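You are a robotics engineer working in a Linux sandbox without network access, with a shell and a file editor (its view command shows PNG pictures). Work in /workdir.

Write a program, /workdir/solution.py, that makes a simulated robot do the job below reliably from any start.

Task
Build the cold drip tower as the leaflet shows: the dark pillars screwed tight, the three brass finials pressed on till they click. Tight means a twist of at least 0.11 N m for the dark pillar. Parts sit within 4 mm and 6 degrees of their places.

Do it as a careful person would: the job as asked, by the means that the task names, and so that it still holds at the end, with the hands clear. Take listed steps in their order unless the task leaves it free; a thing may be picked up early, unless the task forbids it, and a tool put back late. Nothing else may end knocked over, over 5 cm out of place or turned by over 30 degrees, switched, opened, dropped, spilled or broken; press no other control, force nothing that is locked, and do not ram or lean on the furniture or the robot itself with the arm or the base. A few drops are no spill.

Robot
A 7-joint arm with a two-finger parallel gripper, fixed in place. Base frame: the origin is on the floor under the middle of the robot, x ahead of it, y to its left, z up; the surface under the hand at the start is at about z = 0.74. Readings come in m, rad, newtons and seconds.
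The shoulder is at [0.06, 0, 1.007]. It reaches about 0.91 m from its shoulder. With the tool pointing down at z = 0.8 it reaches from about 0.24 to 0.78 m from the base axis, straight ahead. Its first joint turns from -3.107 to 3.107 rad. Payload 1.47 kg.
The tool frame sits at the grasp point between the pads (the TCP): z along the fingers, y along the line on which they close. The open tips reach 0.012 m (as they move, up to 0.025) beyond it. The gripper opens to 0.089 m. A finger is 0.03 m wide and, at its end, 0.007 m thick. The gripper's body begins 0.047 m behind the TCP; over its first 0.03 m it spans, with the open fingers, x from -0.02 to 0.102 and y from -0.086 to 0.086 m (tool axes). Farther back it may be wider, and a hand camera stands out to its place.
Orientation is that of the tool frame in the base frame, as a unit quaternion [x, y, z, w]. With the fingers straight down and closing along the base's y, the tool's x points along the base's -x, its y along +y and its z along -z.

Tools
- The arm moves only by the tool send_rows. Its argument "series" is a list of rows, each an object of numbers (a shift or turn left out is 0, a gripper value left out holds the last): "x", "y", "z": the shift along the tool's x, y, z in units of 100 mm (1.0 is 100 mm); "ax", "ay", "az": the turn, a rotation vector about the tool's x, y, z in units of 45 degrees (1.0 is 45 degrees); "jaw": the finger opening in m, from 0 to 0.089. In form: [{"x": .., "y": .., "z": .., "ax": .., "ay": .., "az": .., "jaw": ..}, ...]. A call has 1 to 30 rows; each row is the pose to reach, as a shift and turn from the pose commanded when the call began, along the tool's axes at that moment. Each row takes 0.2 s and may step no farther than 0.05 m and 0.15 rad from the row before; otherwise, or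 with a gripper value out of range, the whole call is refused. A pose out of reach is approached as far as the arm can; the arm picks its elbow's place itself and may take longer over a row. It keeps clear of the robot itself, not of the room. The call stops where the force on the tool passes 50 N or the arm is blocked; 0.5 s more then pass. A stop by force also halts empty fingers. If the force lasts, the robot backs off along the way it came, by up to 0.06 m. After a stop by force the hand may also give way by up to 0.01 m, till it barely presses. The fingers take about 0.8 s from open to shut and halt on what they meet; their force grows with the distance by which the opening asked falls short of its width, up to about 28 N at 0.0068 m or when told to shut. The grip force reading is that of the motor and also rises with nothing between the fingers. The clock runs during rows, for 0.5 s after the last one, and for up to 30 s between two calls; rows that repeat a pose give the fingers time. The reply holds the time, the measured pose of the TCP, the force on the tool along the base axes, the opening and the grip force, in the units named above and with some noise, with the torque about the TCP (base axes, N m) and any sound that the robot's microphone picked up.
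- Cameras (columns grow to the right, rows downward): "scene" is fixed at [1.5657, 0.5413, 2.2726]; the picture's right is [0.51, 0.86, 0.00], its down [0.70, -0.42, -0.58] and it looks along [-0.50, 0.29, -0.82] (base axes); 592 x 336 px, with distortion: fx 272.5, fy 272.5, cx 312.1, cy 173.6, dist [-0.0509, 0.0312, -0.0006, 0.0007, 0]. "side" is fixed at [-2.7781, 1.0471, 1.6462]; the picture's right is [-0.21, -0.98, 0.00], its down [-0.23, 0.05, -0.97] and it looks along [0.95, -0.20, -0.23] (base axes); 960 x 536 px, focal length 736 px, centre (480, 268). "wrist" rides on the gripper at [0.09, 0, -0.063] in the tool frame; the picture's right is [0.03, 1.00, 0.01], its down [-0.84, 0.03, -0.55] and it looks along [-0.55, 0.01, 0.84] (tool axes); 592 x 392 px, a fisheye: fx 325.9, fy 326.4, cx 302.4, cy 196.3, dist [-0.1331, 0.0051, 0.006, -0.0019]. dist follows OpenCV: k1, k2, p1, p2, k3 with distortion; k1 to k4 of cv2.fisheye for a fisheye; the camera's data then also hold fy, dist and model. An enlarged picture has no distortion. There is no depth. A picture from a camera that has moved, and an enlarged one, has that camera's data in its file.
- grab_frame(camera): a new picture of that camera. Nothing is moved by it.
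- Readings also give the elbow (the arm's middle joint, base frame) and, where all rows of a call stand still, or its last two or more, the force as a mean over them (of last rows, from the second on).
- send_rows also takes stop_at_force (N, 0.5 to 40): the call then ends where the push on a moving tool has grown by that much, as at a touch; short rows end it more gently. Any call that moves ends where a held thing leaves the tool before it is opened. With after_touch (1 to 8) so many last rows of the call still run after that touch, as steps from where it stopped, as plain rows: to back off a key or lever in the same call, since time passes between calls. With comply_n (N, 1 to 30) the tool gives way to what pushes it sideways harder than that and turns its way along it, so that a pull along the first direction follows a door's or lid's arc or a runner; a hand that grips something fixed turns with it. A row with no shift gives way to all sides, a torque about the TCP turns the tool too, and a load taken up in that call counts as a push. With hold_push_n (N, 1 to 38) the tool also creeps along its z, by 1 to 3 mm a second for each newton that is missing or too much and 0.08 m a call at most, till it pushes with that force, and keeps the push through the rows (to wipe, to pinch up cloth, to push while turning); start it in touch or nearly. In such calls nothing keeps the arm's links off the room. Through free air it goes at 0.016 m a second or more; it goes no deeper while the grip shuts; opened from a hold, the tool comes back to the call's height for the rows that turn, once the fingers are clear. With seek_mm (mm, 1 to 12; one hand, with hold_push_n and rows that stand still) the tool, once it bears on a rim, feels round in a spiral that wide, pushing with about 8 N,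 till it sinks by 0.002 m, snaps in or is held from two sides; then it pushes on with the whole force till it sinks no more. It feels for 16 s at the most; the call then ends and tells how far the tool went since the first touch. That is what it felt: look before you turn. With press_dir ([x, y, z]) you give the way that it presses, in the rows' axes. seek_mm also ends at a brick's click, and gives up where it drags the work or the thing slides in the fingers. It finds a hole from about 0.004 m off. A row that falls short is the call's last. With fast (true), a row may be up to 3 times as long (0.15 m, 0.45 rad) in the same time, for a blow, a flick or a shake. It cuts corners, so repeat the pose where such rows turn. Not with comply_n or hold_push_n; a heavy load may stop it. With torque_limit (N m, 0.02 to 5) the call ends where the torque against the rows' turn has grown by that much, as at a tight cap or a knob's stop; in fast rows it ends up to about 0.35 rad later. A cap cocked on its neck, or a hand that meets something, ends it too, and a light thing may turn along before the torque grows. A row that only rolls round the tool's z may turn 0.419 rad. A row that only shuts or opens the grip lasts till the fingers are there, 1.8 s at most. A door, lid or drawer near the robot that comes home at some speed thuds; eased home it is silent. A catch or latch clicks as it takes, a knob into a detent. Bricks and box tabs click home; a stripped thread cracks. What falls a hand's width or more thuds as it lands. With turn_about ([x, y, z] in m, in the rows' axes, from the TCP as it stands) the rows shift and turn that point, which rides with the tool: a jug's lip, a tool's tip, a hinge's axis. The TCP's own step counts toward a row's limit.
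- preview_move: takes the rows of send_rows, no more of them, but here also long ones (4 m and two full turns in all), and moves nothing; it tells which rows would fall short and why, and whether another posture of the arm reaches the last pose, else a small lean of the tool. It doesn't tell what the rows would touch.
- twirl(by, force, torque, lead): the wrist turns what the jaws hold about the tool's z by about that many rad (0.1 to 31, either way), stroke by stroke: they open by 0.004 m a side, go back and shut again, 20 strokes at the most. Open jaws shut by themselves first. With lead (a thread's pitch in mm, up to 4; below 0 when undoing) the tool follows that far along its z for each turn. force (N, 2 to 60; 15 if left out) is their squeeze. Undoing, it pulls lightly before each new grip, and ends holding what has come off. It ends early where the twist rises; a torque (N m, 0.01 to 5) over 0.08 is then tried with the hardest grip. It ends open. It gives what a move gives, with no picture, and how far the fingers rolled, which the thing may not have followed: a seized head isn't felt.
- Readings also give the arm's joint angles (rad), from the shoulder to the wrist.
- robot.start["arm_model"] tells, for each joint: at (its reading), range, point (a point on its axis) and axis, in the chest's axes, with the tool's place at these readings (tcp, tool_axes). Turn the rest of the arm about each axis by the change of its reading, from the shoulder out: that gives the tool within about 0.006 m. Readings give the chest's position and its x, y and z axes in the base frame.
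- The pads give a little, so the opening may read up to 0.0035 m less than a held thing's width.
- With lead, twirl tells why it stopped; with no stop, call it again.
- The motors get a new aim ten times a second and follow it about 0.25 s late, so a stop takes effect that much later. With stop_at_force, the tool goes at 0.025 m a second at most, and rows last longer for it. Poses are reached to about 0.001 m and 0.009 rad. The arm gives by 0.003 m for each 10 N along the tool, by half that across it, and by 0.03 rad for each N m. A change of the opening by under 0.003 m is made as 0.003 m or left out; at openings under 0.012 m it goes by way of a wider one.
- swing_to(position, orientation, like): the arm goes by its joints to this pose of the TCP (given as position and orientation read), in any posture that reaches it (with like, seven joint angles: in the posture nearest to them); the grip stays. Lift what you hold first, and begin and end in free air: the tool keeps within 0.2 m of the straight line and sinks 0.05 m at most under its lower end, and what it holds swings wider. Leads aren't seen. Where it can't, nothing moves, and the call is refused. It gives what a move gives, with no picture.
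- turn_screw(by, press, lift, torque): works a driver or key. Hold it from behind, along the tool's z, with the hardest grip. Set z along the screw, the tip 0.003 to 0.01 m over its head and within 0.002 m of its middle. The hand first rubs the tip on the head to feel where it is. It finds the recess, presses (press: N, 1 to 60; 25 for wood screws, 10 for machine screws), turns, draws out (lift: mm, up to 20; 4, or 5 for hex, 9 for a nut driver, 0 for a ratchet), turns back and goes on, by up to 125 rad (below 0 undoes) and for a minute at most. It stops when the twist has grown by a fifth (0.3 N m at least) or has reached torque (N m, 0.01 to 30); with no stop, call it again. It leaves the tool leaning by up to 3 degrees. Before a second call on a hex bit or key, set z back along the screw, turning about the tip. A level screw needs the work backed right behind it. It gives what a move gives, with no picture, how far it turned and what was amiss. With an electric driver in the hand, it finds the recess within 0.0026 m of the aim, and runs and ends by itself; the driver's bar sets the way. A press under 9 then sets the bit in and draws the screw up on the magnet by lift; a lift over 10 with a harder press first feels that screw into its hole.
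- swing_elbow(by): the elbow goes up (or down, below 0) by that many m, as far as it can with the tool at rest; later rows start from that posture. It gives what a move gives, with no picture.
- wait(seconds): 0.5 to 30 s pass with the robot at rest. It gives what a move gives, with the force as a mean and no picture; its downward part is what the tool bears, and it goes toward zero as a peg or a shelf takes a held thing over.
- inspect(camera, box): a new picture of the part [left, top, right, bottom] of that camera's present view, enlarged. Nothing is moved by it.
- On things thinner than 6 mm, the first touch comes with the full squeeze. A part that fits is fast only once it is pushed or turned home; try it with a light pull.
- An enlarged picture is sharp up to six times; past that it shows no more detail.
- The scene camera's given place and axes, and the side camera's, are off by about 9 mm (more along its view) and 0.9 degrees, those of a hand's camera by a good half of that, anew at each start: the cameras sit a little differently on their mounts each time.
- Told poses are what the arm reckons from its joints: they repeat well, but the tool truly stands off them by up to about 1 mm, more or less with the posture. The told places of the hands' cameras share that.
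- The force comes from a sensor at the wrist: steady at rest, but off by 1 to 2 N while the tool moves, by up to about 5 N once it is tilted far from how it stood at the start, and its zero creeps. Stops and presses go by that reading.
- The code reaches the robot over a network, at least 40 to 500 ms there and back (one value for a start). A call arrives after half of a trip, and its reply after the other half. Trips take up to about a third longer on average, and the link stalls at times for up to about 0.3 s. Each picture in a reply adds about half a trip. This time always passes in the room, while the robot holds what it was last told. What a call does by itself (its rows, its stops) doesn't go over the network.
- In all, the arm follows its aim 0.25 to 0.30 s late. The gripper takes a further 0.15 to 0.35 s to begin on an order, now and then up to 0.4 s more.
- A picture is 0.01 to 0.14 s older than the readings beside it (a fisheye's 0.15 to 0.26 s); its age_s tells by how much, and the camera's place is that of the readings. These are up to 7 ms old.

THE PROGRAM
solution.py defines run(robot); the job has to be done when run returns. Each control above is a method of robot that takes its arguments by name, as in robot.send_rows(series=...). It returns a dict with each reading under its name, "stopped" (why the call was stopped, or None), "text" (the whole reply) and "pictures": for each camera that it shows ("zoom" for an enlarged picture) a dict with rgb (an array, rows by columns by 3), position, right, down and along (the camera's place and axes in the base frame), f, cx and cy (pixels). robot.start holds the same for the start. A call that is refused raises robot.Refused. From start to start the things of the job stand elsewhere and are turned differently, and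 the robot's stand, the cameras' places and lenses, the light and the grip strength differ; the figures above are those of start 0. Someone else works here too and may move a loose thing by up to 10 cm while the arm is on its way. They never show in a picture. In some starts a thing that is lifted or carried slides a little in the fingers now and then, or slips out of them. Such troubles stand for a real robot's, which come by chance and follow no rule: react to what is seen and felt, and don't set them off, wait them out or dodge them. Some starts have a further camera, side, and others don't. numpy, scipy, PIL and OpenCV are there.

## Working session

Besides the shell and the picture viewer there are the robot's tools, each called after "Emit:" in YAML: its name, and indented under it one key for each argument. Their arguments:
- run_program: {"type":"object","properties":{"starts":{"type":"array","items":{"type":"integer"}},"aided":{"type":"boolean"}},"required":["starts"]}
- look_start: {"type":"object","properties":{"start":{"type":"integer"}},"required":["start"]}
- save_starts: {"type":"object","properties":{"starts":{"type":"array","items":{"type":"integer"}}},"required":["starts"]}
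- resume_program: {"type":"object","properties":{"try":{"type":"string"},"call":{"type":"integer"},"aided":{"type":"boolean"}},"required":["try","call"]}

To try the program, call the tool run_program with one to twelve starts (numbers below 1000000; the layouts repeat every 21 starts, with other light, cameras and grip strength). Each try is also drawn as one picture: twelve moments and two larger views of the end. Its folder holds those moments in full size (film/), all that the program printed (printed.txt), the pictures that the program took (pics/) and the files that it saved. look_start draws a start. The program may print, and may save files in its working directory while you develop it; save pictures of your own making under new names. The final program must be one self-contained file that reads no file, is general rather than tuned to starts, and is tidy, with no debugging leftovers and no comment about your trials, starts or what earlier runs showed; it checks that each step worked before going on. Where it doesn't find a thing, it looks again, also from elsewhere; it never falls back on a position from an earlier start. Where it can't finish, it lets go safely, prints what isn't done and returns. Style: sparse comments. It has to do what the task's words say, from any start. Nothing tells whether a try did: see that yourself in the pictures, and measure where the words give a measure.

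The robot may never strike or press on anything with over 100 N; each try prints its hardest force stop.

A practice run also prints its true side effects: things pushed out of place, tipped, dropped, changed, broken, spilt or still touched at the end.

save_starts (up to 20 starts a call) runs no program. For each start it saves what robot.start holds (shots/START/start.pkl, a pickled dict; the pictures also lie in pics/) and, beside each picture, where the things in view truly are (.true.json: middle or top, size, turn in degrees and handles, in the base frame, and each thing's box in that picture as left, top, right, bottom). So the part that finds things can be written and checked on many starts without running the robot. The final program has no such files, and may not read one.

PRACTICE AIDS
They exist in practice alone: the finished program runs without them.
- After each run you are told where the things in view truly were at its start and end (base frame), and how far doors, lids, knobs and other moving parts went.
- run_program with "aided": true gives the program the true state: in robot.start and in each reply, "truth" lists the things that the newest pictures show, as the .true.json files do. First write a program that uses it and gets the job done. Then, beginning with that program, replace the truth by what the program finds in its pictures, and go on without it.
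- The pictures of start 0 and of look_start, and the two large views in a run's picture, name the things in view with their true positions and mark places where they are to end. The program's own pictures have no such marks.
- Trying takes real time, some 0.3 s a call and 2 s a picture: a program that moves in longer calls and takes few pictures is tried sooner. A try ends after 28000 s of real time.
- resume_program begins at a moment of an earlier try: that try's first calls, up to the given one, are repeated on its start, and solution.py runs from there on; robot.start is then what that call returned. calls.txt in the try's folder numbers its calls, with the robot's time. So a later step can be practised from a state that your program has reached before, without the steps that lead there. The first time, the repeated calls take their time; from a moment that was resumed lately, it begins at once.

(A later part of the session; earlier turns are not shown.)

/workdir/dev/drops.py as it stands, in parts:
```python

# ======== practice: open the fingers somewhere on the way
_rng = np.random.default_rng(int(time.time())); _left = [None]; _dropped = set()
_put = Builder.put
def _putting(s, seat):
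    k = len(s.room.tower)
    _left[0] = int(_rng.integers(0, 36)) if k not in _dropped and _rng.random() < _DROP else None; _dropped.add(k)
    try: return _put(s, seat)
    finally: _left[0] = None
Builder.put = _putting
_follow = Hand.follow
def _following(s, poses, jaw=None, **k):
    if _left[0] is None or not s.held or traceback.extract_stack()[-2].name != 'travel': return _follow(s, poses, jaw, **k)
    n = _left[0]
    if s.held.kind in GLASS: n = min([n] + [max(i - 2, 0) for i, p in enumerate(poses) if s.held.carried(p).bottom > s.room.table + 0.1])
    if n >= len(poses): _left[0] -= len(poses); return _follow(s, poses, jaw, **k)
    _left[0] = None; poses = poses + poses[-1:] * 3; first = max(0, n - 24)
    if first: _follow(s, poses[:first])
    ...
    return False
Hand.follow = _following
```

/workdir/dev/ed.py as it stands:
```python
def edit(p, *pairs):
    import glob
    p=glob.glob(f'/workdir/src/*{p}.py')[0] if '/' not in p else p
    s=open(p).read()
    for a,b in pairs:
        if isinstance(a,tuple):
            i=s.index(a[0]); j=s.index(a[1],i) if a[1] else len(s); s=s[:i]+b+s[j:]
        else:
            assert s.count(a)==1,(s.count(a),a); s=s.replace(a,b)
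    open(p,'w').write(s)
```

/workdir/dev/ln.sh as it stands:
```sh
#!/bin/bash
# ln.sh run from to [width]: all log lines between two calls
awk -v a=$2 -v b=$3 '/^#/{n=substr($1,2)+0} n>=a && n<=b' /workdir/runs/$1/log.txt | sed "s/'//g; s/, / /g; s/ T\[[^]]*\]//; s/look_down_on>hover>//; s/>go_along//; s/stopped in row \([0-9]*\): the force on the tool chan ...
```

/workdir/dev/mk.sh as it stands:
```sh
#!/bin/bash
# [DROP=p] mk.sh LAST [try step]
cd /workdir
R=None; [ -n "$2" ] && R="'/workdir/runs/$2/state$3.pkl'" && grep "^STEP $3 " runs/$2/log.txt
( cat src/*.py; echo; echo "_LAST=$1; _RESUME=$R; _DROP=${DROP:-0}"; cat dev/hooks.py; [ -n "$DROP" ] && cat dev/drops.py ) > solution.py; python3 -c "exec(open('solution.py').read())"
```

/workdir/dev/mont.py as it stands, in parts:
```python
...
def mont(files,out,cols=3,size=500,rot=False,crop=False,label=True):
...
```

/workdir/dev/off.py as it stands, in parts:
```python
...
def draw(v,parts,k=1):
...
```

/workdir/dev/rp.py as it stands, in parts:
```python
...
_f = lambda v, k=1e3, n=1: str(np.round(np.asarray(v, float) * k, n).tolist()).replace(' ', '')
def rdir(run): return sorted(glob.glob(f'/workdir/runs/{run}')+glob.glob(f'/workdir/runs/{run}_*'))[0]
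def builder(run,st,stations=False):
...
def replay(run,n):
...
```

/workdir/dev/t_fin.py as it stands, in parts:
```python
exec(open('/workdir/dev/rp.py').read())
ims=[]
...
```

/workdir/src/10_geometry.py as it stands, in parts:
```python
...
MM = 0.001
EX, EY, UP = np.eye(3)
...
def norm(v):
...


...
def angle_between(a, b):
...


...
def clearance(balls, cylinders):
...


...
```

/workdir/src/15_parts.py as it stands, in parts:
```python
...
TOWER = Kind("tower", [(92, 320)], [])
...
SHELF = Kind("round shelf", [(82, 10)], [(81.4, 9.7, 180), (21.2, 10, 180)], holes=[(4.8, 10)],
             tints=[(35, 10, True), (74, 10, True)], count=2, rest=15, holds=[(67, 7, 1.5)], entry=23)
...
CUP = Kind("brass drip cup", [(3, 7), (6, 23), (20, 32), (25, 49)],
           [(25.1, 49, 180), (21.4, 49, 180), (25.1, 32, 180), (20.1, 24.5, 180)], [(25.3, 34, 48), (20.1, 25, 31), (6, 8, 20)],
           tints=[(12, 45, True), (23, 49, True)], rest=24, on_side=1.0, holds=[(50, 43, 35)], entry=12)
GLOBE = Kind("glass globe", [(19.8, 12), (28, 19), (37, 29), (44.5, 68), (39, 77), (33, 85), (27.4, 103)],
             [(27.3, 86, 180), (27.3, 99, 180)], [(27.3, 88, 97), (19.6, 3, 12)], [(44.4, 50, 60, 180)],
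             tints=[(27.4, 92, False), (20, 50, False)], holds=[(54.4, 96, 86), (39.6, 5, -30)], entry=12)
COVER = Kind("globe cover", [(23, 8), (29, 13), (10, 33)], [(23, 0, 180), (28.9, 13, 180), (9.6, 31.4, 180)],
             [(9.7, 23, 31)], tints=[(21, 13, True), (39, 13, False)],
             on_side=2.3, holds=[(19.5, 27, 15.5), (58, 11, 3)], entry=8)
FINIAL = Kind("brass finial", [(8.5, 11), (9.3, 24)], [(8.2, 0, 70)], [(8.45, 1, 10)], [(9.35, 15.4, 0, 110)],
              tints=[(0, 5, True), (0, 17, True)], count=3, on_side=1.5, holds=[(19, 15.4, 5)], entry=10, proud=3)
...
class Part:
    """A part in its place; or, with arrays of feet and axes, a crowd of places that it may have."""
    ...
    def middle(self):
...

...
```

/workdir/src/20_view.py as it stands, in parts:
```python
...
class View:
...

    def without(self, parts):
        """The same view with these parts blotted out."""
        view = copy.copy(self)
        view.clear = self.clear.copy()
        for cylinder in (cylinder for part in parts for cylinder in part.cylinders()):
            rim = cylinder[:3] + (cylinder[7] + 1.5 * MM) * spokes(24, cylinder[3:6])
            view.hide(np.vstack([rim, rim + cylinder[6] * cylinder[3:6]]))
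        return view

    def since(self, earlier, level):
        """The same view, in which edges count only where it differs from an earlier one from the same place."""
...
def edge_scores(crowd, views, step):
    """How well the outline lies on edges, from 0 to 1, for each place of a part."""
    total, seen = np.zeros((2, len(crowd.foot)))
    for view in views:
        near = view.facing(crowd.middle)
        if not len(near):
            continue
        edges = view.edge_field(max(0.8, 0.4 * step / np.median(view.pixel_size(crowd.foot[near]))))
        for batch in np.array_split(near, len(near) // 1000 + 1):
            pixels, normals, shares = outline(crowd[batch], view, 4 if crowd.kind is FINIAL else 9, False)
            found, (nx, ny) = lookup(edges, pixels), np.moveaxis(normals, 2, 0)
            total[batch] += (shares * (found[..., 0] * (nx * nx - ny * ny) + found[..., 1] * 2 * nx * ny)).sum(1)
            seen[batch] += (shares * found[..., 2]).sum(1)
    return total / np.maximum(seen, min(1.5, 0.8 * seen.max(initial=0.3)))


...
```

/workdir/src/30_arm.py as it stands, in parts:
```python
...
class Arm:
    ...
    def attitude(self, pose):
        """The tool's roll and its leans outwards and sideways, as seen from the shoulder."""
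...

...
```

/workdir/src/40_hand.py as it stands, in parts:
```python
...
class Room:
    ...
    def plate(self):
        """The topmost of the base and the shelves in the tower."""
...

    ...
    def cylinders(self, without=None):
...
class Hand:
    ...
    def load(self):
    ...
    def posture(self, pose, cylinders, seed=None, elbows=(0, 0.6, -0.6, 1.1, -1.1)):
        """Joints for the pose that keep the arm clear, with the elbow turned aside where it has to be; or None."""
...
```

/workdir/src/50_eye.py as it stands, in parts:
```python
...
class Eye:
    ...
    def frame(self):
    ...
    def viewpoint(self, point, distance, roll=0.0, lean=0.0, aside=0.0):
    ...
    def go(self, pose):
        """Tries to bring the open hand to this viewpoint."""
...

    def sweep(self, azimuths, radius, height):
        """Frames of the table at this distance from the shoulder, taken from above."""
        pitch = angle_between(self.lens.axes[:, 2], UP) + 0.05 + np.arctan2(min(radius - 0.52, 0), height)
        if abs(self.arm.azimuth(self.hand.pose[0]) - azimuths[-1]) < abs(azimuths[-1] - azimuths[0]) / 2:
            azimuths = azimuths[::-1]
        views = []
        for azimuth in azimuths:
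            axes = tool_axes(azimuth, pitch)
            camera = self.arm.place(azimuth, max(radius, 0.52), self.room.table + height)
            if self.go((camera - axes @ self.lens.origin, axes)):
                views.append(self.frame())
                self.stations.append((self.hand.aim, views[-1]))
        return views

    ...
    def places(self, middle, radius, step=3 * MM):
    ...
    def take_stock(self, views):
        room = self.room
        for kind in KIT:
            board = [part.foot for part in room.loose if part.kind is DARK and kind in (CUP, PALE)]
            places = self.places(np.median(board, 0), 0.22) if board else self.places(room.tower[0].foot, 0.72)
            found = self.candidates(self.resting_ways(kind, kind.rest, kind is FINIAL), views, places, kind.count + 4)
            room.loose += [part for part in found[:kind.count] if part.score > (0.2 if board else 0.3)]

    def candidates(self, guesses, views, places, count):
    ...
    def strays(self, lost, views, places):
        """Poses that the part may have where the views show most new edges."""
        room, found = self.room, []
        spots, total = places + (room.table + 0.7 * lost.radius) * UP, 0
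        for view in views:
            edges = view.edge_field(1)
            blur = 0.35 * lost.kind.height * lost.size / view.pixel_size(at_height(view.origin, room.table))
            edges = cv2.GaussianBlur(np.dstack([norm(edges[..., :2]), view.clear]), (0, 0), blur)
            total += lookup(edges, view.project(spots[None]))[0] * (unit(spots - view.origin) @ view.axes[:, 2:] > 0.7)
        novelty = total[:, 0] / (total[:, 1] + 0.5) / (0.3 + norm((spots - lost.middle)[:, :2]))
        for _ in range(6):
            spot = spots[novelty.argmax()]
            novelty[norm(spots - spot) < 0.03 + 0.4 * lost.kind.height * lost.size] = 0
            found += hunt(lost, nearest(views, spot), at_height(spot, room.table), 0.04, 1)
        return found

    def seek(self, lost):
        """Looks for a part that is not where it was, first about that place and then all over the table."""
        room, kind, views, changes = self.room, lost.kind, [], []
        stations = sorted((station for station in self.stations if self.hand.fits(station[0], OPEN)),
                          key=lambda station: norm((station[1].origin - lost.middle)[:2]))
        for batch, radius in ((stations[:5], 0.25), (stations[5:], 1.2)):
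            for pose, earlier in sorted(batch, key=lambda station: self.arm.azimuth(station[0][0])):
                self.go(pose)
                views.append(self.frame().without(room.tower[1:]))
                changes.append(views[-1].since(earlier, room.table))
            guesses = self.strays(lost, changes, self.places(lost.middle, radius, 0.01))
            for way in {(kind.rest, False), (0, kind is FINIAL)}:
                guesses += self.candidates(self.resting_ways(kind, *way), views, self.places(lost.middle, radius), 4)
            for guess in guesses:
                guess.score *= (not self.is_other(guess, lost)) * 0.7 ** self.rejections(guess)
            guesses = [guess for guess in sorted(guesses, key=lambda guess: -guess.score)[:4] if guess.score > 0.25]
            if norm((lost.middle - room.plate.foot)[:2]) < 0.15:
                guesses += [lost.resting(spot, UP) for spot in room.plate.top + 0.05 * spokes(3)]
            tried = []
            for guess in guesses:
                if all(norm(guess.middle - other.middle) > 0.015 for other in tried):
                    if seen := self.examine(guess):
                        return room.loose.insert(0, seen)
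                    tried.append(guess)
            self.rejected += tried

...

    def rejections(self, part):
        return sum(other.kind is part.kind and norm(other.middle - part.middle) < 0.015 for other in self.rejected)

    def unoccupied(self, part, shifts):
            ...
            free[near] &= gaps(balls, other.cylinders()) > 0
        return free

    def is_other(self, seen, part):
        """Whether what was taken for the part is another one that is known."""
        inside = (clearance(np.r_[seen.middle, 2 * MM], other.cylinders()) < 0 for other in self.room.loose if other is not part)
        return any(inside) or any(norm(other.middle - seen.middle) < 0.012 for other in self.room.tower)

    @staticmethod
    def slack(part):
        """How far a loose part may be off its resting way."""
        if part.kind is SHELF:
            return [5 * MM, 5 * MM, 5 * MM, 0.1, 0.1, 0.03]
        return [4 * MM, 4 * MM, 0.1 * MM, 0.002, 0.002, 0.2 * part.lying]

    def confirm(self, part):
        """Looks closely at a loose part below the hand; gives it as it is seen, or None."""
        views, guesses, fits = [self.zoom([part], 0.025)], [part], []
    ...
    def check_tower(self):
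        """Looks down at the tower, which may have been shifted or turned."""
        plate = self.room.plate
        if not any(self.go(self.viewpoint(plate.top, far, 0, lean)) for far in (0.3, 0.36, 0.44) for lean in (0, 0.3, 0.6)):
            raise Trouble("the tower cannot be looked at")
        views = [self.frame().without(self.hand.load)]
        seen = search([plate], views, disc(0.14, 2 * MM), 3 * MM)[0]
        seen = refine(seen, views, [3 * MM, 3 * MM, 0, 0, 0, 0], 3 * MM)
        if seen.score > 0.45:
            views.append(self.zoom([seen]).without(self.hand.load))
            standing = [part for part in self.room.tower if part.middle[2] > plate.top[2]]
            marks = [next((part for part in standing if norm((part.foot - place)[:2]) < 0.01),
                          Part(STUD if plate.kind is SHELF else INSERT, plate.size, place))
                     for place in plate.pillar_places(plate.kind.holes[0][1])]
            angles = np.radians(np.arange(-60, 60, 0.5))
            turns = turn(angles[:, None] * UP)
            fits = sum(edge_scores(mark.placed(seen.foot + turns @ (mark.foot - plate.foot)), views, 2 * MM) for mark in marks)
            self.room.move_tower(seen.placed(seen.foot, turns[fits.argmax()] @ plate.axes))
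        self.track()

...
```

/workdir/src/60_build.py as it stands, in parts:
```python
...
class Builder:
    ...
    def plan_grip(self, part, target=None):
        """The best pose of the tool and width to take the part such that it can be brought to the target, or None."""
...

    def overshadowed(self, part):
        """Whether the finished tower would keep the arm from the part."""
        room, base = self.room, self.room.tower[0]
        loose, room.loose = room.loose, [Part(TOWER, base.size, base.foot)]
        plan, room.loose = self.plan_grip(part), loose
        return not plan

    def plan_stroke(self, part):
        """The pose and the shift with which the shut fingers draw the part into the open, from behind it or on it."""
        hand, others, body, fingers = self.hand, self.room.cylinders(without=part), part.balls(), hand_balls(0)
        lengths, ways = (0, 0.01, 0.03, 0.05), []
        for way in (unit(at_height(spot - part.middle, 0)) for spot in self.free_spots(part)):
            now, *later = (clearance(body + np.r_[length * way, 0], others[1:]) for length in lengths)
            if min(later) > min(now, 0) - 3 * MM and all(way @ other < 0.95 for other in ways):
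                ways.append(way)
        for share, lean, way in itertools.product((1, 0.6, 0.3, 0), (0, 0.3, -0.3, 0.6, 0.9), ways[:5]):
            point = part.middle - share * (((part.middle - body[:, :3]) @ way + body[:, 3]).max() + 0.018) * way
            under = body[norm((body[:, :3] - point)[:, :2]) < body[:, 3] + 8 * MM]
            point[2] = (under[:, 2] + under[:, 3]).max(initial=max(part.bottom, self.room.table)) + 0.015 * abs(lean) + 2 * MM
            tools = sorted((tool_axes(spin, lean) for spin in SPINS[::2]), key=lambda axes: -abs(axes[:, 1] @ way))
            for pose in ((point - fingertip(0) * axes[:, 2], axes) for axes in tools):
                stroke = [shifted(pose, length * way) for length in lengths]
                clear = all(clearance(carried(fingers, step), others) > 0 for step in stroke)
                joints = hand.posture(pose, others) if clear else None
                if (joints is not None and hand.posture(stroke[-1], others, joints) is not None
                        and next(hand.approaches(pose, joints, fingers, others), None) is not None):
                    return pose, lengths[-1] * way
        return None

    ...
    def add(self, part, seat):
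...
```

View /tmp/a.png

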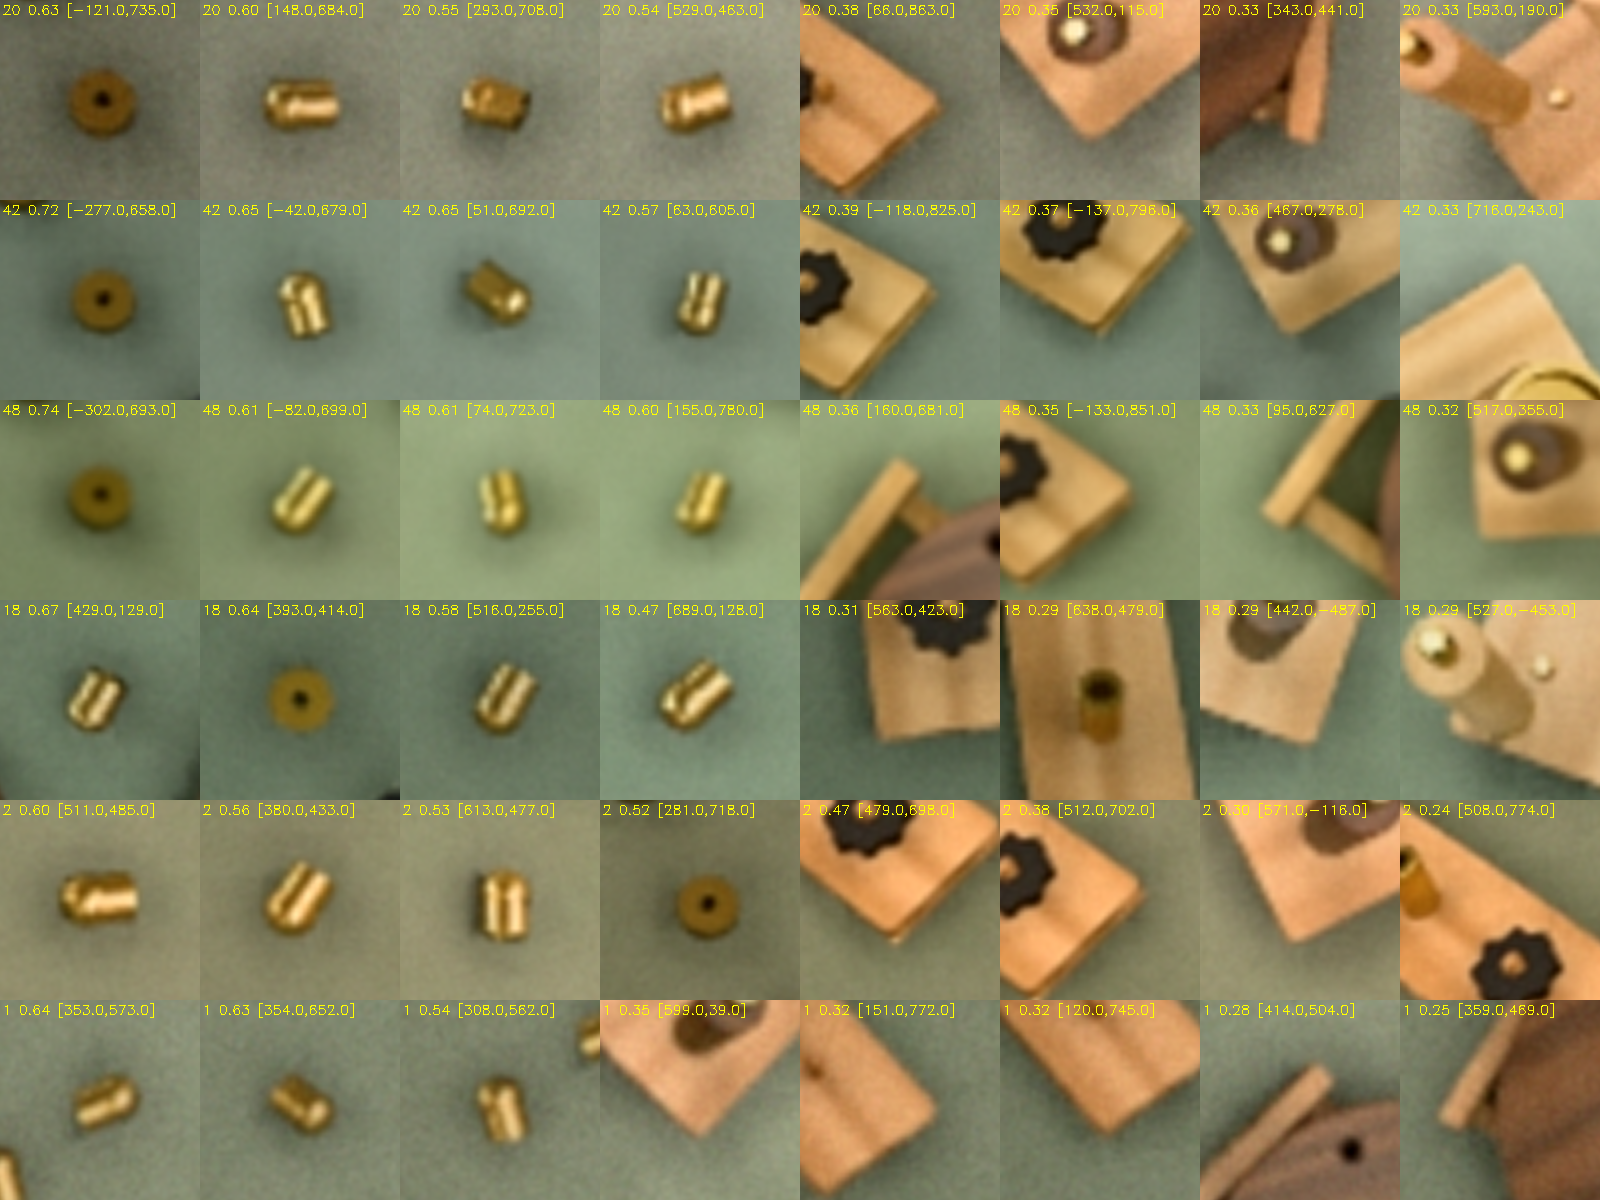

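```bash
cd /workdir && python3 - <<'E'
exec(open('dev/ed.py').read())
edit('eye',('''            room.loose += [part for part in found[:kind.count] if part.score > (0.2 if board else 0.3)]
''','''            found = [part for part in found if part.score > (0.2 if board else 0.3)]
            if kind is FINIAL and len(found) > kind.count:
                found = sorted(found[:5], key=lambda part: not (self.look_at(part.middle) and self.confirm(part)))
            room.loose += found[:kind.count]
'''),('''    def sweep(self''','''    def look_at(self, point):
        return any(self.go(self.viewpoint(point, far, 0, lean)) for far in (0.3, 0.36, 0.44) for lean in (0, 0.3, 0.6))

    def sweep(self'''),('''        if not any(self.go(self.viewpoint(plate.top, far, 0, lean)) for far in (0.3, 0.36, 0.44) for lean in (0, 0.3, 0.6)):
''','''        if not self.look_at(plate.top):
'''))
E
dev/ln.sh 032_start20 618 652 150 | grep -v "examine>go\|rest"; cat > /tmp/m.py <<'E'
exec(open('/workdir/dev/rp.py').read())
for st in (1,8,12,14):
    b=builder('032_start20',st)
    for p in b.room.loose:
        if p.kind is FINIAL and norm(p.middle[:2]-[.526,.465])<0.02:
            pl=b.plan_grip(p); print(st,_f(p.middle),_f(p.axis,1,2),b.overshadowed(p),pl and (_f(b.hand.arm.attitude(pl[0]),1,2),_f(b.hand.posture(pl[0],b.room.cylinders()),1,2)))
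b=replay('032_start20',625); p=next(p for p in b.room.loose if p.kind is FINIAL); s=b.eye.confirm(p); print(s and (_f(s.middle),_f(s.axis,1,2)))
E
python3 /tmp/m.py
```

```text
#618 1267s secure>press 7  p[405.3,367.8,1065.4] F[0.6,-0.2,-0.8] w0.0 q[1.0,-0.3,0.0,2.6,-2.5,0.8,2.7] 
STEP 14 brass finial after call 618 cpu 222
#619 1268s fetch>locate>travel 1  p[405.2,368.1,1074.1] F[0.6,-0.6,-0.7] w0.0 q[1.0,-0.4,0.0,2.6,-2.5,0.8,2.7] 
#620 1270s fetch>locate>travel>grip 2  p[405.0,368.3,1073.7] F[0.6,-0.2,-1.0] w88.8 q[1.0,-0.4,0.0,2.6,-2.5,0.8,2.7] 
#621 1272s fetch>locate>travel>swing swing_to  p[569.3,392.8,1162.0] F[0.2,0.3,-0.6] w88.8 q[0.9,0.2,0.1,1.7,-1.5,1.2,2.2] 
#622 1274s fetch>locate>travel>swing swing_to  p[527.3,463.2,1010.9] F[-0.1,0.1,-0.5] w88.8 q[1.0,0.8,0.0,0.8,-0.6,1.6,1.8] 
#623 1276s fetch>locate>travel 5  p[527.1,463.1,810.7] F[-0.1,-0.1,-0.5] w88.8 q[1.0,0.9,-0.0,1.2,-0.6,1.2,2.0] 
  confirm 625 finial (0.86 [526.7,464.6,740.4] moved [15.2,-11.2,-0.0] axis [-0.851,0.52,0.071])
  examine 643 finial (0.86 [527.0,465.0,740.0] 85) -> (0.0 [526.0,465.0,740.0] 85) 
#644 1319s fetch>pick>draw_out>hover>travel 3  p[511.1,488.1,1035.1] F[-0.6,0.4,0.1] w88.8 q[0.8,0.7,0.1,0.8,-0.1,1.5,-2.2] 
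#645 1321s fetch>pick>draw_out>hover>travel>grip 2  p[511.2,487.9,1035.2] F[-0.3,0.2,-0.4] w0.0 q[0.8,0.7,0.1,0.8,-0.1,1.5,-2.2] 
#646 1324s fetch>pick>draw_out>hover>travel>swing swing_to  p[549.4,452.1,982.3] F[-0.1,0.3,-0.5] w0.0 q[1.1,0.9,-0.5,0.8,0.1,1.6,-0.4] 
#647 1326s fetch>pick>draw_out>hover>travel>swing swing_to  p[544.9,467.6,1033.6] F[0.6,0.2,-0.7] w0.0 q[1.3,1.0,-1.1,0.7,0.3,1.6,1.4] 
#648 1328s fetch>pick>draw_out>hover>travel 6  p[545.2,468.1,793.5] F[-0.2,0.3,-0.2] w0.0 q[1.5,1.3,-1.1,1.2,0.5,1.1,1.4] 
#649 1333s fetch>pick>draw_out>feel 19 {2} p[544.7,467.4,759.8] F[0.1,-0.2,-0.2] w0.0 q[1.5,1.3,-1.0,1.2,0.5,1.1,1.5] touch19
#650 1336s fetch>pick>draw_out>feel 14 {8} p[495.4,477.6,760.2] F[0.0,0.4,0.5] w0.0 q[1.6,1.3,-1.0,1.3,0.5,1.0,1.5] 
#651 1338s fetch>pick>draw_out 4  p[496.1,477.6,780.4] F[0.1,-0.1,-1.0] w0.0 q[1.6,1.2,-1.1,1.3,0.4,1.1,1.5] 
  TROUBLE 651 the brass finial cannot be gripped where it is
#652 1339s recover>release>grip 2  p[496.2,477.5,780.3] F[0.1,0.2,-0.8] w30.0 q[1.6,1.2,-1.1,1.3,0.4,1.1,1.5] 
1 [529.3,461.7,740.4] [0.71,-0.71,0.07] False ('[-1.55,0.0,0.0]', '[0.76,0.9,0.0,1.32,0.0,0.93,1.55]')
8 [529.3,461.7,740.4] [0.71,-0.71,0.07] False ('[-1.55,0.0,0.0]', '[0.76,0.9,0.0,1.32,0.0,0.93,1.55]')
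12 [529.3,461.7,740.4] [0.71,-0.71,0.07] False ('[-1.57,0.0,-0.6]', '[0.96,1.01,0.0,1.17,-0.65,1.17,2.07]')
14 [529.3,461.7,740.4] [0.71,-0.71,0.07] False ('[-1.57,0.0,-0.6]', '[0.96,1.01,0.0,1.17,-0.65,1.17,2.07]')
('[526.7,464.6,740.4]', '[-0.85,0.52,0.07]')
```

```bash
cd /workdir && cat > dev/t_shadow.py <<'E'
exec(open('/workdir/dev/rp.py').read())
import re
seen=set()
for f in sorted(glob.glob('/workdir/runs/0[23]*/state1.pkl'))[::-1]:
    run=f.split('/')[3]; s=int(run.split('start')[1])%21
    if s in seen: continue
    try: b=builder(run,1)
    except Exception as e: continue
    seen.add(s); out=[]
    for p in list(b.room.loose):
        if p.kind in (FINIAL,GLOBE,COVER,CUP):
            r=[]
            for rad in (92,110,125):
                TOWER.stack=[(rad,320)]
                loose,b.room.loose=b.room.loose,[Part(TOWER,p.size,b.room.tower[0].foot)]; pl=b.plan_grip(p)
                r.append('X' if not pl else f'{angle_between(pl[0][1][:,2],-UP):.1f}/{b.hand.posture(pl[0],b.room.cylinders())[2]:.1f}'); b.room.loose=loose
            if set(r)!={'0.0/0.0'}: out.append((p.kind.name.split()[-1],round(norm((p.foot-b.room.tower[0].foot)[:2])*1e3),*r))
    print(s,out,flush=True)
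E
time python3 dev/t_shadow.py
```

```text
16 [('cup', 415, '0.2/0.0', '0.2/0.0', '0.2/0.0'), ('finial', 218, '0.3/-1.1', '0.2/-1.1', 'X')]
15 [('finial', 487, '0.0/0.0', '0.0/0.0', '0.1/0.0')]
6 [('cover', 500, '0.3/0.0', '0.3/0.0', '0.3/0.0'), ('finial', 721, 'X', 'X', 'X')]
2 [('finial', 439, '0.1/0.0', '0.3/0.0', '0.3/0.0')]
0 [('finial', 700, '0.1/0.0', '0.1/0.0', '0.1/0.0')]
20 [('finial', 711, '0.1/0.0', '0.1/0.0', '0.1/0.0'), ('finial', 173, '0.8/0.0', '0.8/-0.6', '1.0/-0.6')]
1 [('globe', 184, '0.0/0.0', '0.0/0.0', '0.3/0.0'), ('cup', 337, '0.1/0.0', '0.1/0.0', '0.1/0.0')]
14 [('finial', 463, '0.3/0.0', '0.3/0.0', '0.3/0.0'), ('finial', 171, 'X', 'X', 'X')]
7 [('cup', 359, '0.2/0.0', '0.2/0.0', '0.2/0.0')]
19 []
17 []
13 [('cup', 411, '0.1/0.0', '0.1/0.0', '0.1/0.0')]
8 [('cover', 533, '0.1/0.0', '0.1/0.0', '0.1/0.0')]
5 [('globe', 208, '0.5/0.0', '1.0/0.0', '0.6/0.0'), ('finial', 430, '0.3/0.0', '0.3/0.0', '0.3/0.0')]
12 [('cup', 381, '0.3/0.0', '0.3/0.6', '0.3/0.6')]
11 [('finial', 458, '0.5/0.0', '0.5/0.0', '0.5/0.0'), ('finial', 525, '0.5/0.0', '0.5/0.0', '0.5/0.0')]
10 [('finial', 482, '0.1/0.0', '0.1/-0.6', '0.1/-0.6')]
4 [('globe', 202, '0.0/0.0', '0.0/0.0', '0.3/0.0'), ('cup', 398, '0.3/0.0', '0.3/0.0', '0.3/0.0')]
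18 [('cup', 448, '0.6/0.0', '0.6/0.0', '0.6/0.0')]
9 [('globe', 185, '0.0/0.0', '0.0/0.0', '0.2/0.0'), ('cup', 320, '0.1/0.0', '0.1/0.0', '0.1/0.0')]
3 [('cup', 398, '0.3/0.0', '0.3/0.0', '0.3/0.0')]
real	0m44.268s
user	0m43.639s
sys	0m0.107s
```

```bash
cd /workdir && python3 - <<'E'
exec(open('dev/ed.py').read())
edit('build',(('''    def overshadowed(self''','''    def plan_stroke'''),'''    def overshadowed(self, part):
        """Whether the finished tower would keep the arm from the part, or nearly so."""
        room, base = self.room, self.room.tower[0]
        loose, room.loose = room.loose, [Part(TOWER, base.size, base.foot)]
        pose, _ = self.plan_grip(part) or (None, None)
        easy = pose and angle_between(pose[1][:, 2], -UP) + abs(self.hand.posture(pose, room.cylinders())[2]) < 0.7
        room.loose = loose
        return not easy

'''))
E
dev/ln.sh 032_start42 255 420 260 | grep -v "^#" ; dev/ln.sh 032_start42 258 306 150 | grep "^#" | grep -v "go>"
```

```text
  send_rows 262  [0.6,-0.2,0.0] stopped in row 7: the held thing left the tool; the commanded pose is now the measured one
  TROUBLE 262 the coffee basket slipped from the fingers
  SLIP 262 basket h 44 d 205 w 11
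  measure 272 shelf True 0.83 [335.7,347.2,868.1] moved [-0.1,-0.3,0.0] axis [0.0,0.0] spin 96.9
  strays 287 [(0.67 [488.0,109.0,764.0] 93) (0.36 [580.0,244.0,750.0] 100) (0.52 [490.0,293.0,756.0] 83) (0.34 [569.0,249.0,760.0] 87) (0.71 [380.0,347.0,762.0] 111) (0.72 [336.0,298.0,771.0] 84)]
  examine 305 basket (0.72 [336.0,298.0,771.0] 84) -> (0.65 [324.0,295.0,776.0] 100) 
  seek 305 done
  examine 323 basket (0.65 [324.0,295.0,776.0] 100) -> None [(0.6 [322.0,297.0,772.0] 101)]
  TROUBLE 323 there is no coffee basket where one seemed to be
  measure 330 shelf True 0.83 [336.1,347.2,868.1] moved [-0.0,-0.4,0.0] axis [0.0,0.0] spin 96.7
  strays 345 [(0.78 [326.0,297.0,757.0] 82) (0.82 [356.0,392.0,748.0] 95) (0.75 [329.0,397.0,762.0] 93) (0.7 [381.0,351.0,765.0] 109) (0.41 [290.0,390.0,776.0] 94) (0.55 [496.0,277.0,749.0] 103)]
  examine 363 basket (0.82 [356.0,392.0,748.0] 95) -> None [(0.7 [367.0,388.0,759.0] 115)]
  examine 383 basket (0.78 [326.0,297.0,757.0] 82) -> None [(0.23 [334.0,288.0,763.0] 84)]
  examine 403 basket (0.75 [329.0,397.0,762.0] 93) -> None [(0.57 [312.0,391.0,758.0] 105)]
#258 686s fetch>pick>grasp>settle 10 {5} p[552.5,112.6,834.5] F[0.7,-0.3,-0.1] w69.6 q[0.2,0.3,-0.0,2.1,0.0,0.8,0.6] 
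#259 687s fetch>pick>grasp>feel 5 {4} p[552.9,112.7,818.3] F[0.6,-0.1,-0.2] w69.6 q[0.2,0.3,-0.0,2.1,0.0,0.7,0.6] 
#260 690s fetch>pick>grasp>grip 2  p[553.0,112.8,818.5] F[0.5,-0.2,-0.1] w51.2 q[0.2,0.3,-0.0,2.1,0.0,0.7,0.6] 
#261 692s fetch>pick>feel 8 {8} p[553.0,112.6,849.1] F[0.6,-0.2,-1.1] w51.2 q[0.2,0.3,-0.0,2.1,0.0,0.8,0.6] 
#262 695s put>bring>hover>travel 9  p[475.7,196.0,863.1] F[0.6,-0.2,0.0] w10.8 q[0.3,0.1,0.1,2.2,-0.0,0.8,0.3] stopped in row 7: the held thing left t
#263 696s recover>still_holding>grip 2  p[475.9,196.0,863.3] F[0.7,-0.3,-0.2] w0.0 q[0.3,0.1,0.1,2.2,-0.0,0.8,0.3] 
#264 698s recover>release>grip 2  p[475.9,196.0,863.3] F[0.6,-0.3,-0.2] w12.0 q[0.3,0.1,0.1,2.2,-0.0,0.8,0.3] 
#265 699s recover>release 4  p[476.0,195.8,883.2] F[0.7,-0.1,-0.3] w12.0 q[0.3,0.1,0.1,2.2,-0.0,0.9,0.3] 
#269 705s recover>check_tower>frame>rest 1  p[329.6,326.0,1099.8] F[0.6,-0.1,-0.5] w88.8 q[0.9,-0.2,0.0,1.9,0.0,1.5,-0.0] 
#271 707s recover>check_tower>track>measure>zoom>rest 1  p[329.6,326.0,1099.7] F[0.5,-0.2,-0.5] w88.8 q[0.9,-0.2,0.0,1.9,0.0,1.5,-0.0] 
#274 712s recover>seek>frame>rest 1  p[605.0,69.2,1082.9] F[0.7,-0.4,-1.1] w88.8 q[0.1,-0.1,-0.0,2.0,-0.0,0.7,0.0] 
#277 714s recover>seek>frame>rest 1  p[524.0,86.9,1122.4] F[0.6,-0.3,-1.0] w88.8 q[0.2,-0.4,0.0,2.2,0.0,0.8,0.0] 
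#280 719s recover>seek>frame>rest 1  p[539.4,268.6,1082.9] F[0.8,-0.3,-1.1] w88.8 q[0.5,-0.1,0.0,2.0,-0.0,0.7,0.0] 
#283 722s recover>seek>frame>rest 1  p[466.0,240.5,1121.8] F[0.5,-0.4,-1.1] w88.8 q[0.5,-0.4,0.0,2.2,0.0,0.8,0.0] 
#286 726s recover>seek>frame>rest 1  p[359.1,364.7,1122.9] F[0.7,-0.5,-0.9] w88.8 q[0.9,-0.4,0.0,2.2,0.0,0.8,0.0] 
#289 746s recover>seek>examine>zoom>rest 1  p[328.4,305.6,966.0] F[0.8,-0.2,-0.4] w88.8 q[0.8,-0.3,0.1,2.3,0.1,1.0,2.2] 
#294 752s recover>seek>examine>zoom>rest 1  p[270.4,289.2,954.7] F[0.7,-0.3,-0.3] w88.8 q[1.0,-0.5,0.0,2.5,-0.2,0.9,1.1] 
#299 758s recover>seek>examine>zoom>rest 1  p[342.5,288.5,965.4] F[0.6,-0.0,-0.0] w88.8 q[0.8,-0.2,0.0,2.2,-0.1,1.2,-0.8] 
#304 764s recover>seek>examine>zoom>rest 1  p[401.5,302.5,955.1] F[0.6,0.2,0.1] w88.8 q[0.8,0.1,-0.1,2.0,0.1,1.3,-2.5] 
```

```bash
cd /workdir && python3 - <<'E'
exec(open('dev/ed.py').read())
edit('eye',(('''    def is_other(self''','''    @staticmethod
    def slack'''),'''    def is_other(self, seen, part):
        """Whether what was taken for the part is another one that is known."""
        room = self.room
        nested = not seen.lying and norm((seen.middle - room.plate.foot)[:2]) < 0.01 and seen.middle[2] > room.plate.foot[2] - 0.01
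        solids = [other for other in room.loose + (room.tower[:1] if nested else room.tower) if other is not part]
        inside = (clearance(np.r_[seen.middle, 0], other.cylinders()) < 0 for other in solids)
        return any(inside) or any(norm(other.middle - seen.middle) < 0.012 for other in room.tower)

'''),('''                self.go(pose)
                views.append(self.frame().without(room.tower[1:]))
                changes.append(views[-1].since(earlier, room.table))
''','''                if self.go(pose):
                    views.append(self.frame().without(room.tower[1:]))
                    changes.append(views[-1].since(earlier, room.table))
            if not views:
                continue
'''))
E
cat > dev/t_seek.py <<'E'
exec(open('/workdir/dev/rp.py').read())
import re
# t_seek.py run last_frame KIND x y
run,n,kind,x,y=sys.argv[1:6]; ns=sorted(int(x[-8:-4]) for x in glob.glob(rdir(run)+'/p*.pkl')); ns=[k for k in ns if k<=int(n)][-5:]
vs=[replay(run,k).v for k in ns]; st=pickle.load(open(rdir(run)+f'/p{ns[0]:04d}.pkl','rb'))['state']; b=builder(run,st,True); e=b.eye
lost=Part(globals()[kind],b.room.tower[0].size,np.array([float(x)*MM,float(y)*MM,b.room.table+0.04])); cur=[0]
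def go(pose):
    cam=pose[0]+pose[1]@e.lens.origin; cur[0]=min(vs,key=lambda v:norm(v.origin-cam)); return norm(cur[0].origin-cam)<0.01
e.go=go; e.frame=lambda:cur[0]
e.examine=lambda g:print('examine',round(g.score,2),_f(g.middle,1e3,0),int(np.degrees(g.tilt)))
old=e.strays
def strays(l,v,p):
    r=old(l,v,p); print([(round(g.score,2),_f(g.middle,1e3,0)) for g in r]); mont([draw(x,r,1)*(0.3+0.7*x.fresh[...,None]) for x in v],'/tmp/a.png',3,560); return r
e.strays=strays; e.seek(lost)
E
python3 dev/t_seek.py 032_start42 287 BASKET 476 196; python3 dev/t_seek.py 032_start42 345 BASKET 324 295
```

```text
[(np.float64(0.67), '[488.0,109.0,765.0]'), (np.float64(0.35), '[580.0,244.0,751.0]'), (np.float64(0.5), '[491.0,293.0,760.0]'), (np.float64(0.35), '[581.0,244.0,751.0]'), (np.float64(0.74), '[359.0,391.0,759.0]'), (np.float64(0.73), '[335.0,298.0,775.0]')]
examine 0.73 [335.0,298.0,775.0] 83
examine 0.67 [488.0,109.0,765.0] 94
examine 0.5 [491.0,293.0,760.0] 83
examine 0.35 [580.0,244.0,751.0] 99
[(np.float64(0.67), '[488.0,109.0,765.0]'), (np.float64(0.35), '[580.0,244.0,751.0]'), (np.float64(0.5), '[491.0,293.0,760.0]'), (np.float64(0.35), '[581.0,244.0,751.0]'), (np.float64(0.74), '[359.0,391.0,759.0]'), (np.float64(0.73), '[335.0,298.0,775.0]')]
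examine 0.51 [335.0,298.0,775.0] 83
examine 0.47 [488.0,109.0,765.0] 94
examine 0.45 [518.0,641.0,773.0] 0
examine 0.35 [491.0,293.0,760.0] 83
[(np.float64(0.78), '[325.0,297.0,753.0]'), (np.float64(0.79), '[357.0,391.0,756.0]'), (np.float64(0.74), '[332.0,398.0,750.0]'), (np.float64(0.7), '[381.0,351.0,765.0]'), (np.float64(0.49), '[299.0,394.0,774.0]'), (np.float64(0.56), '[497.0,277.0,747.0]')]
examine 0.56 [497.0,277.0,747.0] 103
examine 0.49 [299.0,394.0,774.0] 96
examine 0.0 [386.0,347.0,911.0] 0
examine 0.0 [311.0,390.0,911.0] 0
examine 0.0 [311.0,304.0,911.0] 0
[(np.float64(0.78), '[325.0,297.0,753.0]'), (np.float64(0.79), '[357.0,391.0,756.0]'), (np.float64(0.74), '[332.0,398.0,750.0]'), (np.float64(0.7), '[381.0,351.0,765.0]'), (np.float64(0.49), '[299.0,394.0,774.0]'), (np.float64(0.56), '[497.0,277.0,747.0]')]
examine 0.39 [518.0,640.0,773.0] 0
examine 0.39 [497.0,277.0,747.0] 103
examine 0.34 [299.0,394.0,774.0] 96
examine 0.29 [-83.0,775.0,773.0] 0
examine 0.0 [386.0,347.0,911.0] 0
examine 0.0 [311.0,390.0,911.0] 0
examine 0.0 [311.0,304.0,911.0] 0
```

View /tmp/a.png

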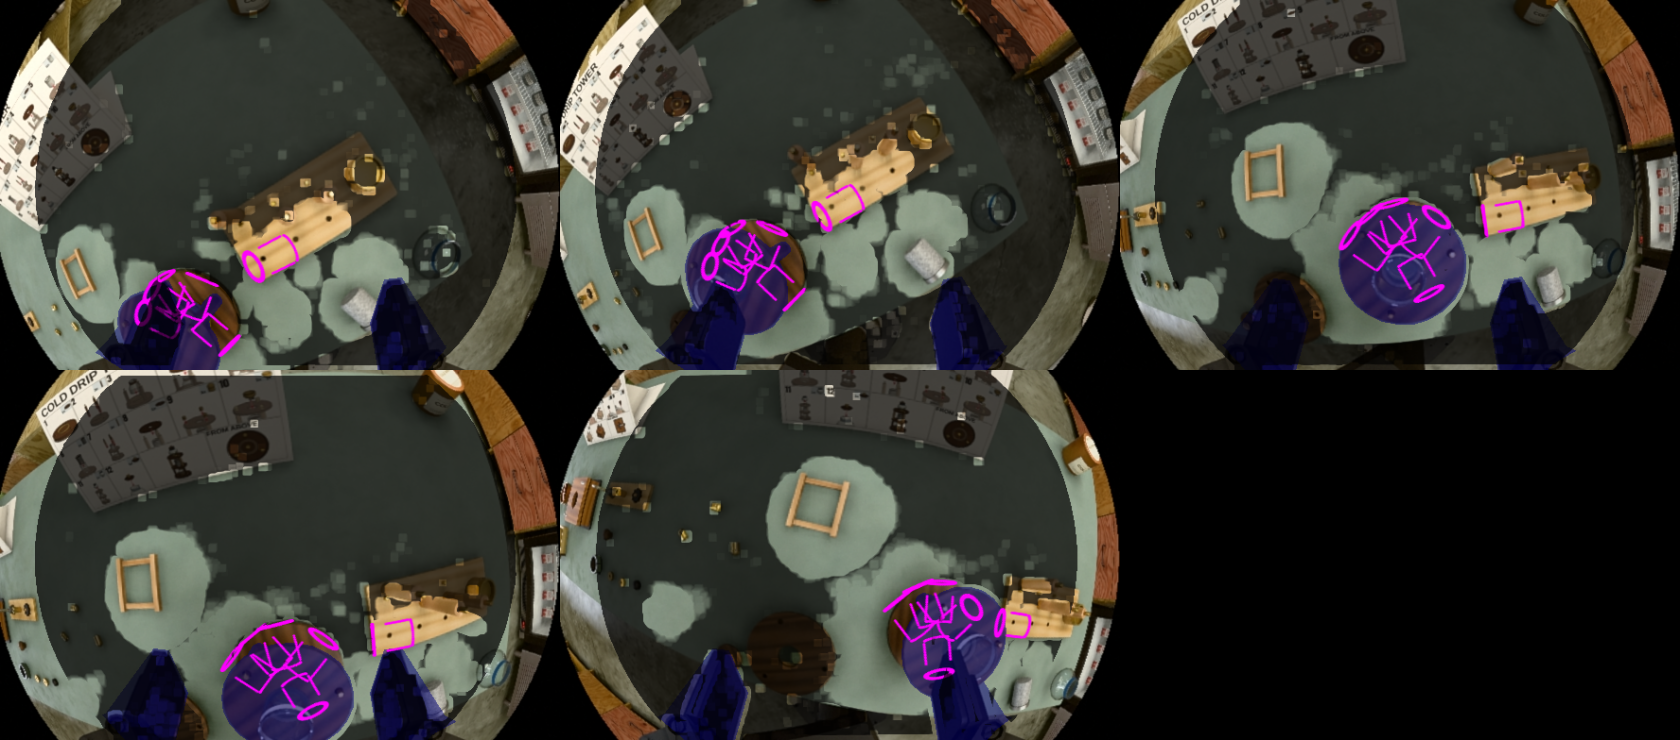

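```bash
cd /workdir && python3 - <<'E'
exec(open('dev/ed.py').read())
edit('view',("np.maximum(seen, min(1.5, 0.8 * seen.max(initial=0.3)))","np.maximum(seen, np.clip(0.8 * seen.max(initial=0), min(0.3 * len(views), 1), 1.5))"))
edit('eye',(('''    def is_other(self''','''    @staticmethod
    def slack'''),'''    def is_other(self, seen, part):
        """Whether what was taken for the part is another one that is known, or lies inside one."""
        room, core = self.room, np.r_[seen.middle, 0.5 * min(seen.radius, norm(seen.top - seen.middle))]
        nested = not seen.lying and norm((seen.middle - room.plate.foot)[:2]) < 0.01
        solids = room.tower[:1] if nested else [other for other in room.tower if other.radius > 0.015]
        return (any(clearance(np.r_[seen.middle, 2 * MM], other.cylinders()) < 0 for other in room.loose if other is not part)
                or any(clearance(core, other.cylinders()) < 0 for other in solids)
                or any(norm(other.middle - seen.middle) < 0.012 for other in room.tower))

'''),('''        room, found = self.room, []
        spots, total = places + (room.table + 0.7 * lost.radius) * UP, 0
''','''        room, base, found, total = self.room, self.room.tower[0], [], 0
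        spots = places[norm((places - base.foot)[:, :2]) > base.radius] + (room.table + 0.7 * lost.radius) * UP
'''),('''        for _ in range(6):
            spot = spots[novelty.argmax()]''','''        novelty *= 0.7 ** self.rejections(lost.kind, spots)
        for _ in range(6):
            spot = spots[novelty.argmax()]'''),
("0.7 ** self.rejections(guess)","0.7 ** self.rejections(kind, guess.middle)"),
('''    def rejections(self, part):
        return sum(other.kind is part.kind and norm(other.middle - part.middle) < 0.015 for other in self.rejected)
''','''    def rejections(self, kind, spots):
        return sum(norm(other.middle - spots) < 0.01 + other.radius for other in self.rejected if other.kind is kind)
'''))
E
python3 dev/t_seek.py 032_start42 287 BASKET 476 196 | head -5; python3 dev/t_seek.py 032_start42 345 BASKET 324 295
```

```text
[(np.float64(0.67), '[488.0,109.0,765.0]'), (np.float64(0.35), '[580.0,244.0,751.0]'), (np.float64(0.5), '[491.0,293.0,760.0]'), (np.float64(0.35), '[581.0,244.0,751.0]'), (np.float64(0.67), '[374.0,308.0,762.0]'), (np.float64(0.48), '[442.0,26.0,759.0]')]
examine 0.67 [488.0,109.0,765.0] 94
examine 0.5 [491.0,293.0,760.0] 83
examine 0.48 [442.0,26.0,759.0] 103
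examine 0.35 [580.0,244.0,751.0] 99
[(np.float64(0.48), '[296.0,392.0,781.0]'), (np.float64(0.8), '[317.0,298.0,754.0]'), (np.float64(0.56), '[497.0,277.0,747.0]'), (np.float64(0.6), '[484.0,99.0,765.0]'), (np.float64(0.75), '[325.0,397.0,751.0]'), (np.float64(0.76), '[334.0,297.0,761.0]')]
examine 0.6 [484.0,99.0,765.0] 83
examine 0.56 [497.0,277.0,747.0] 103
examine 0.48 [296.0,392.0,781.0] 95
examine 0.0 [386.0,347.0,911.0] 0
examine 0.0 [311.0,390.0,911.0] 0
examine 0.0 [311.0,304.0,911.0] 0
[(np.float64(0.48), '[296.0,392.0,781.0]'), (np.float64(0.8), '[317.0,298.0,754.0]'), (np.float64(0.76), '[334.0,297.0,761.0]'), (np.float64(0.35), '[568.0,248.0,757.0]'), (np.float64(0.73), '[342.0,397.0,758.0]'), (np.float64(0.73), '[236.0,609.0,766.0]')]
examine 0.73 [236.0,609.0,766.0] 95
examine 0.39 [518.0,640.0,773.0] 0
examine 0.35 [568.0,248.0,757.0] 81
examine 0.34 [296.0,392.0,781.0] 95
examine 0.0 [386.0,347.0,911.0] 0
examine 0.0 [311.0,390.0,911.0] 0
examine 0.0 [311.0,304.0,911.0] 0
```

```bash
cd /workdir && python3 - <<'E'
exec(open('dev/ed.py').read())
edit('view',("def without(self, parts):","def without(self, parts, margin=1.5 * MM):"),("(cylinder[7] + 1.5 * MM)","(cylinder[7] + margin)"))
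edit('eye',("changes.append(views[-1].since(earlier, room.table))","changes.append(views[-1].since(earlier, room.table).without(room.tower * (room.plate.kind is SHELF), 6 * MM))"))
E
python3 dev/t_seek.py 032_start42 345 BASKET 324 295 | head -5; dev/mk.sh 20
```

```text
[(np.float64(0.56), '[497.0,277.0,747.0]'), (np.float64(0.6), '[484.0,99.0,765.0]'), (np.float64(0.35), '[568.0,248.0,757.0]'), (np.float64(0.5), '[132.0,401.0,761.0]'), (np.float64(0.49), '[491.0,293.0,762.0]'), (np.float64(0.42), '[139.0,390.0,771.0]')]
examine 0.6 [484.0,99.0,765.0] 83
examine 0.56 [497.0,277.0,747.0] 103
examine 0.49 [491.0,293.0,762.0] 83
examine 0.42 [139.0,390.0,771.0] 117
```

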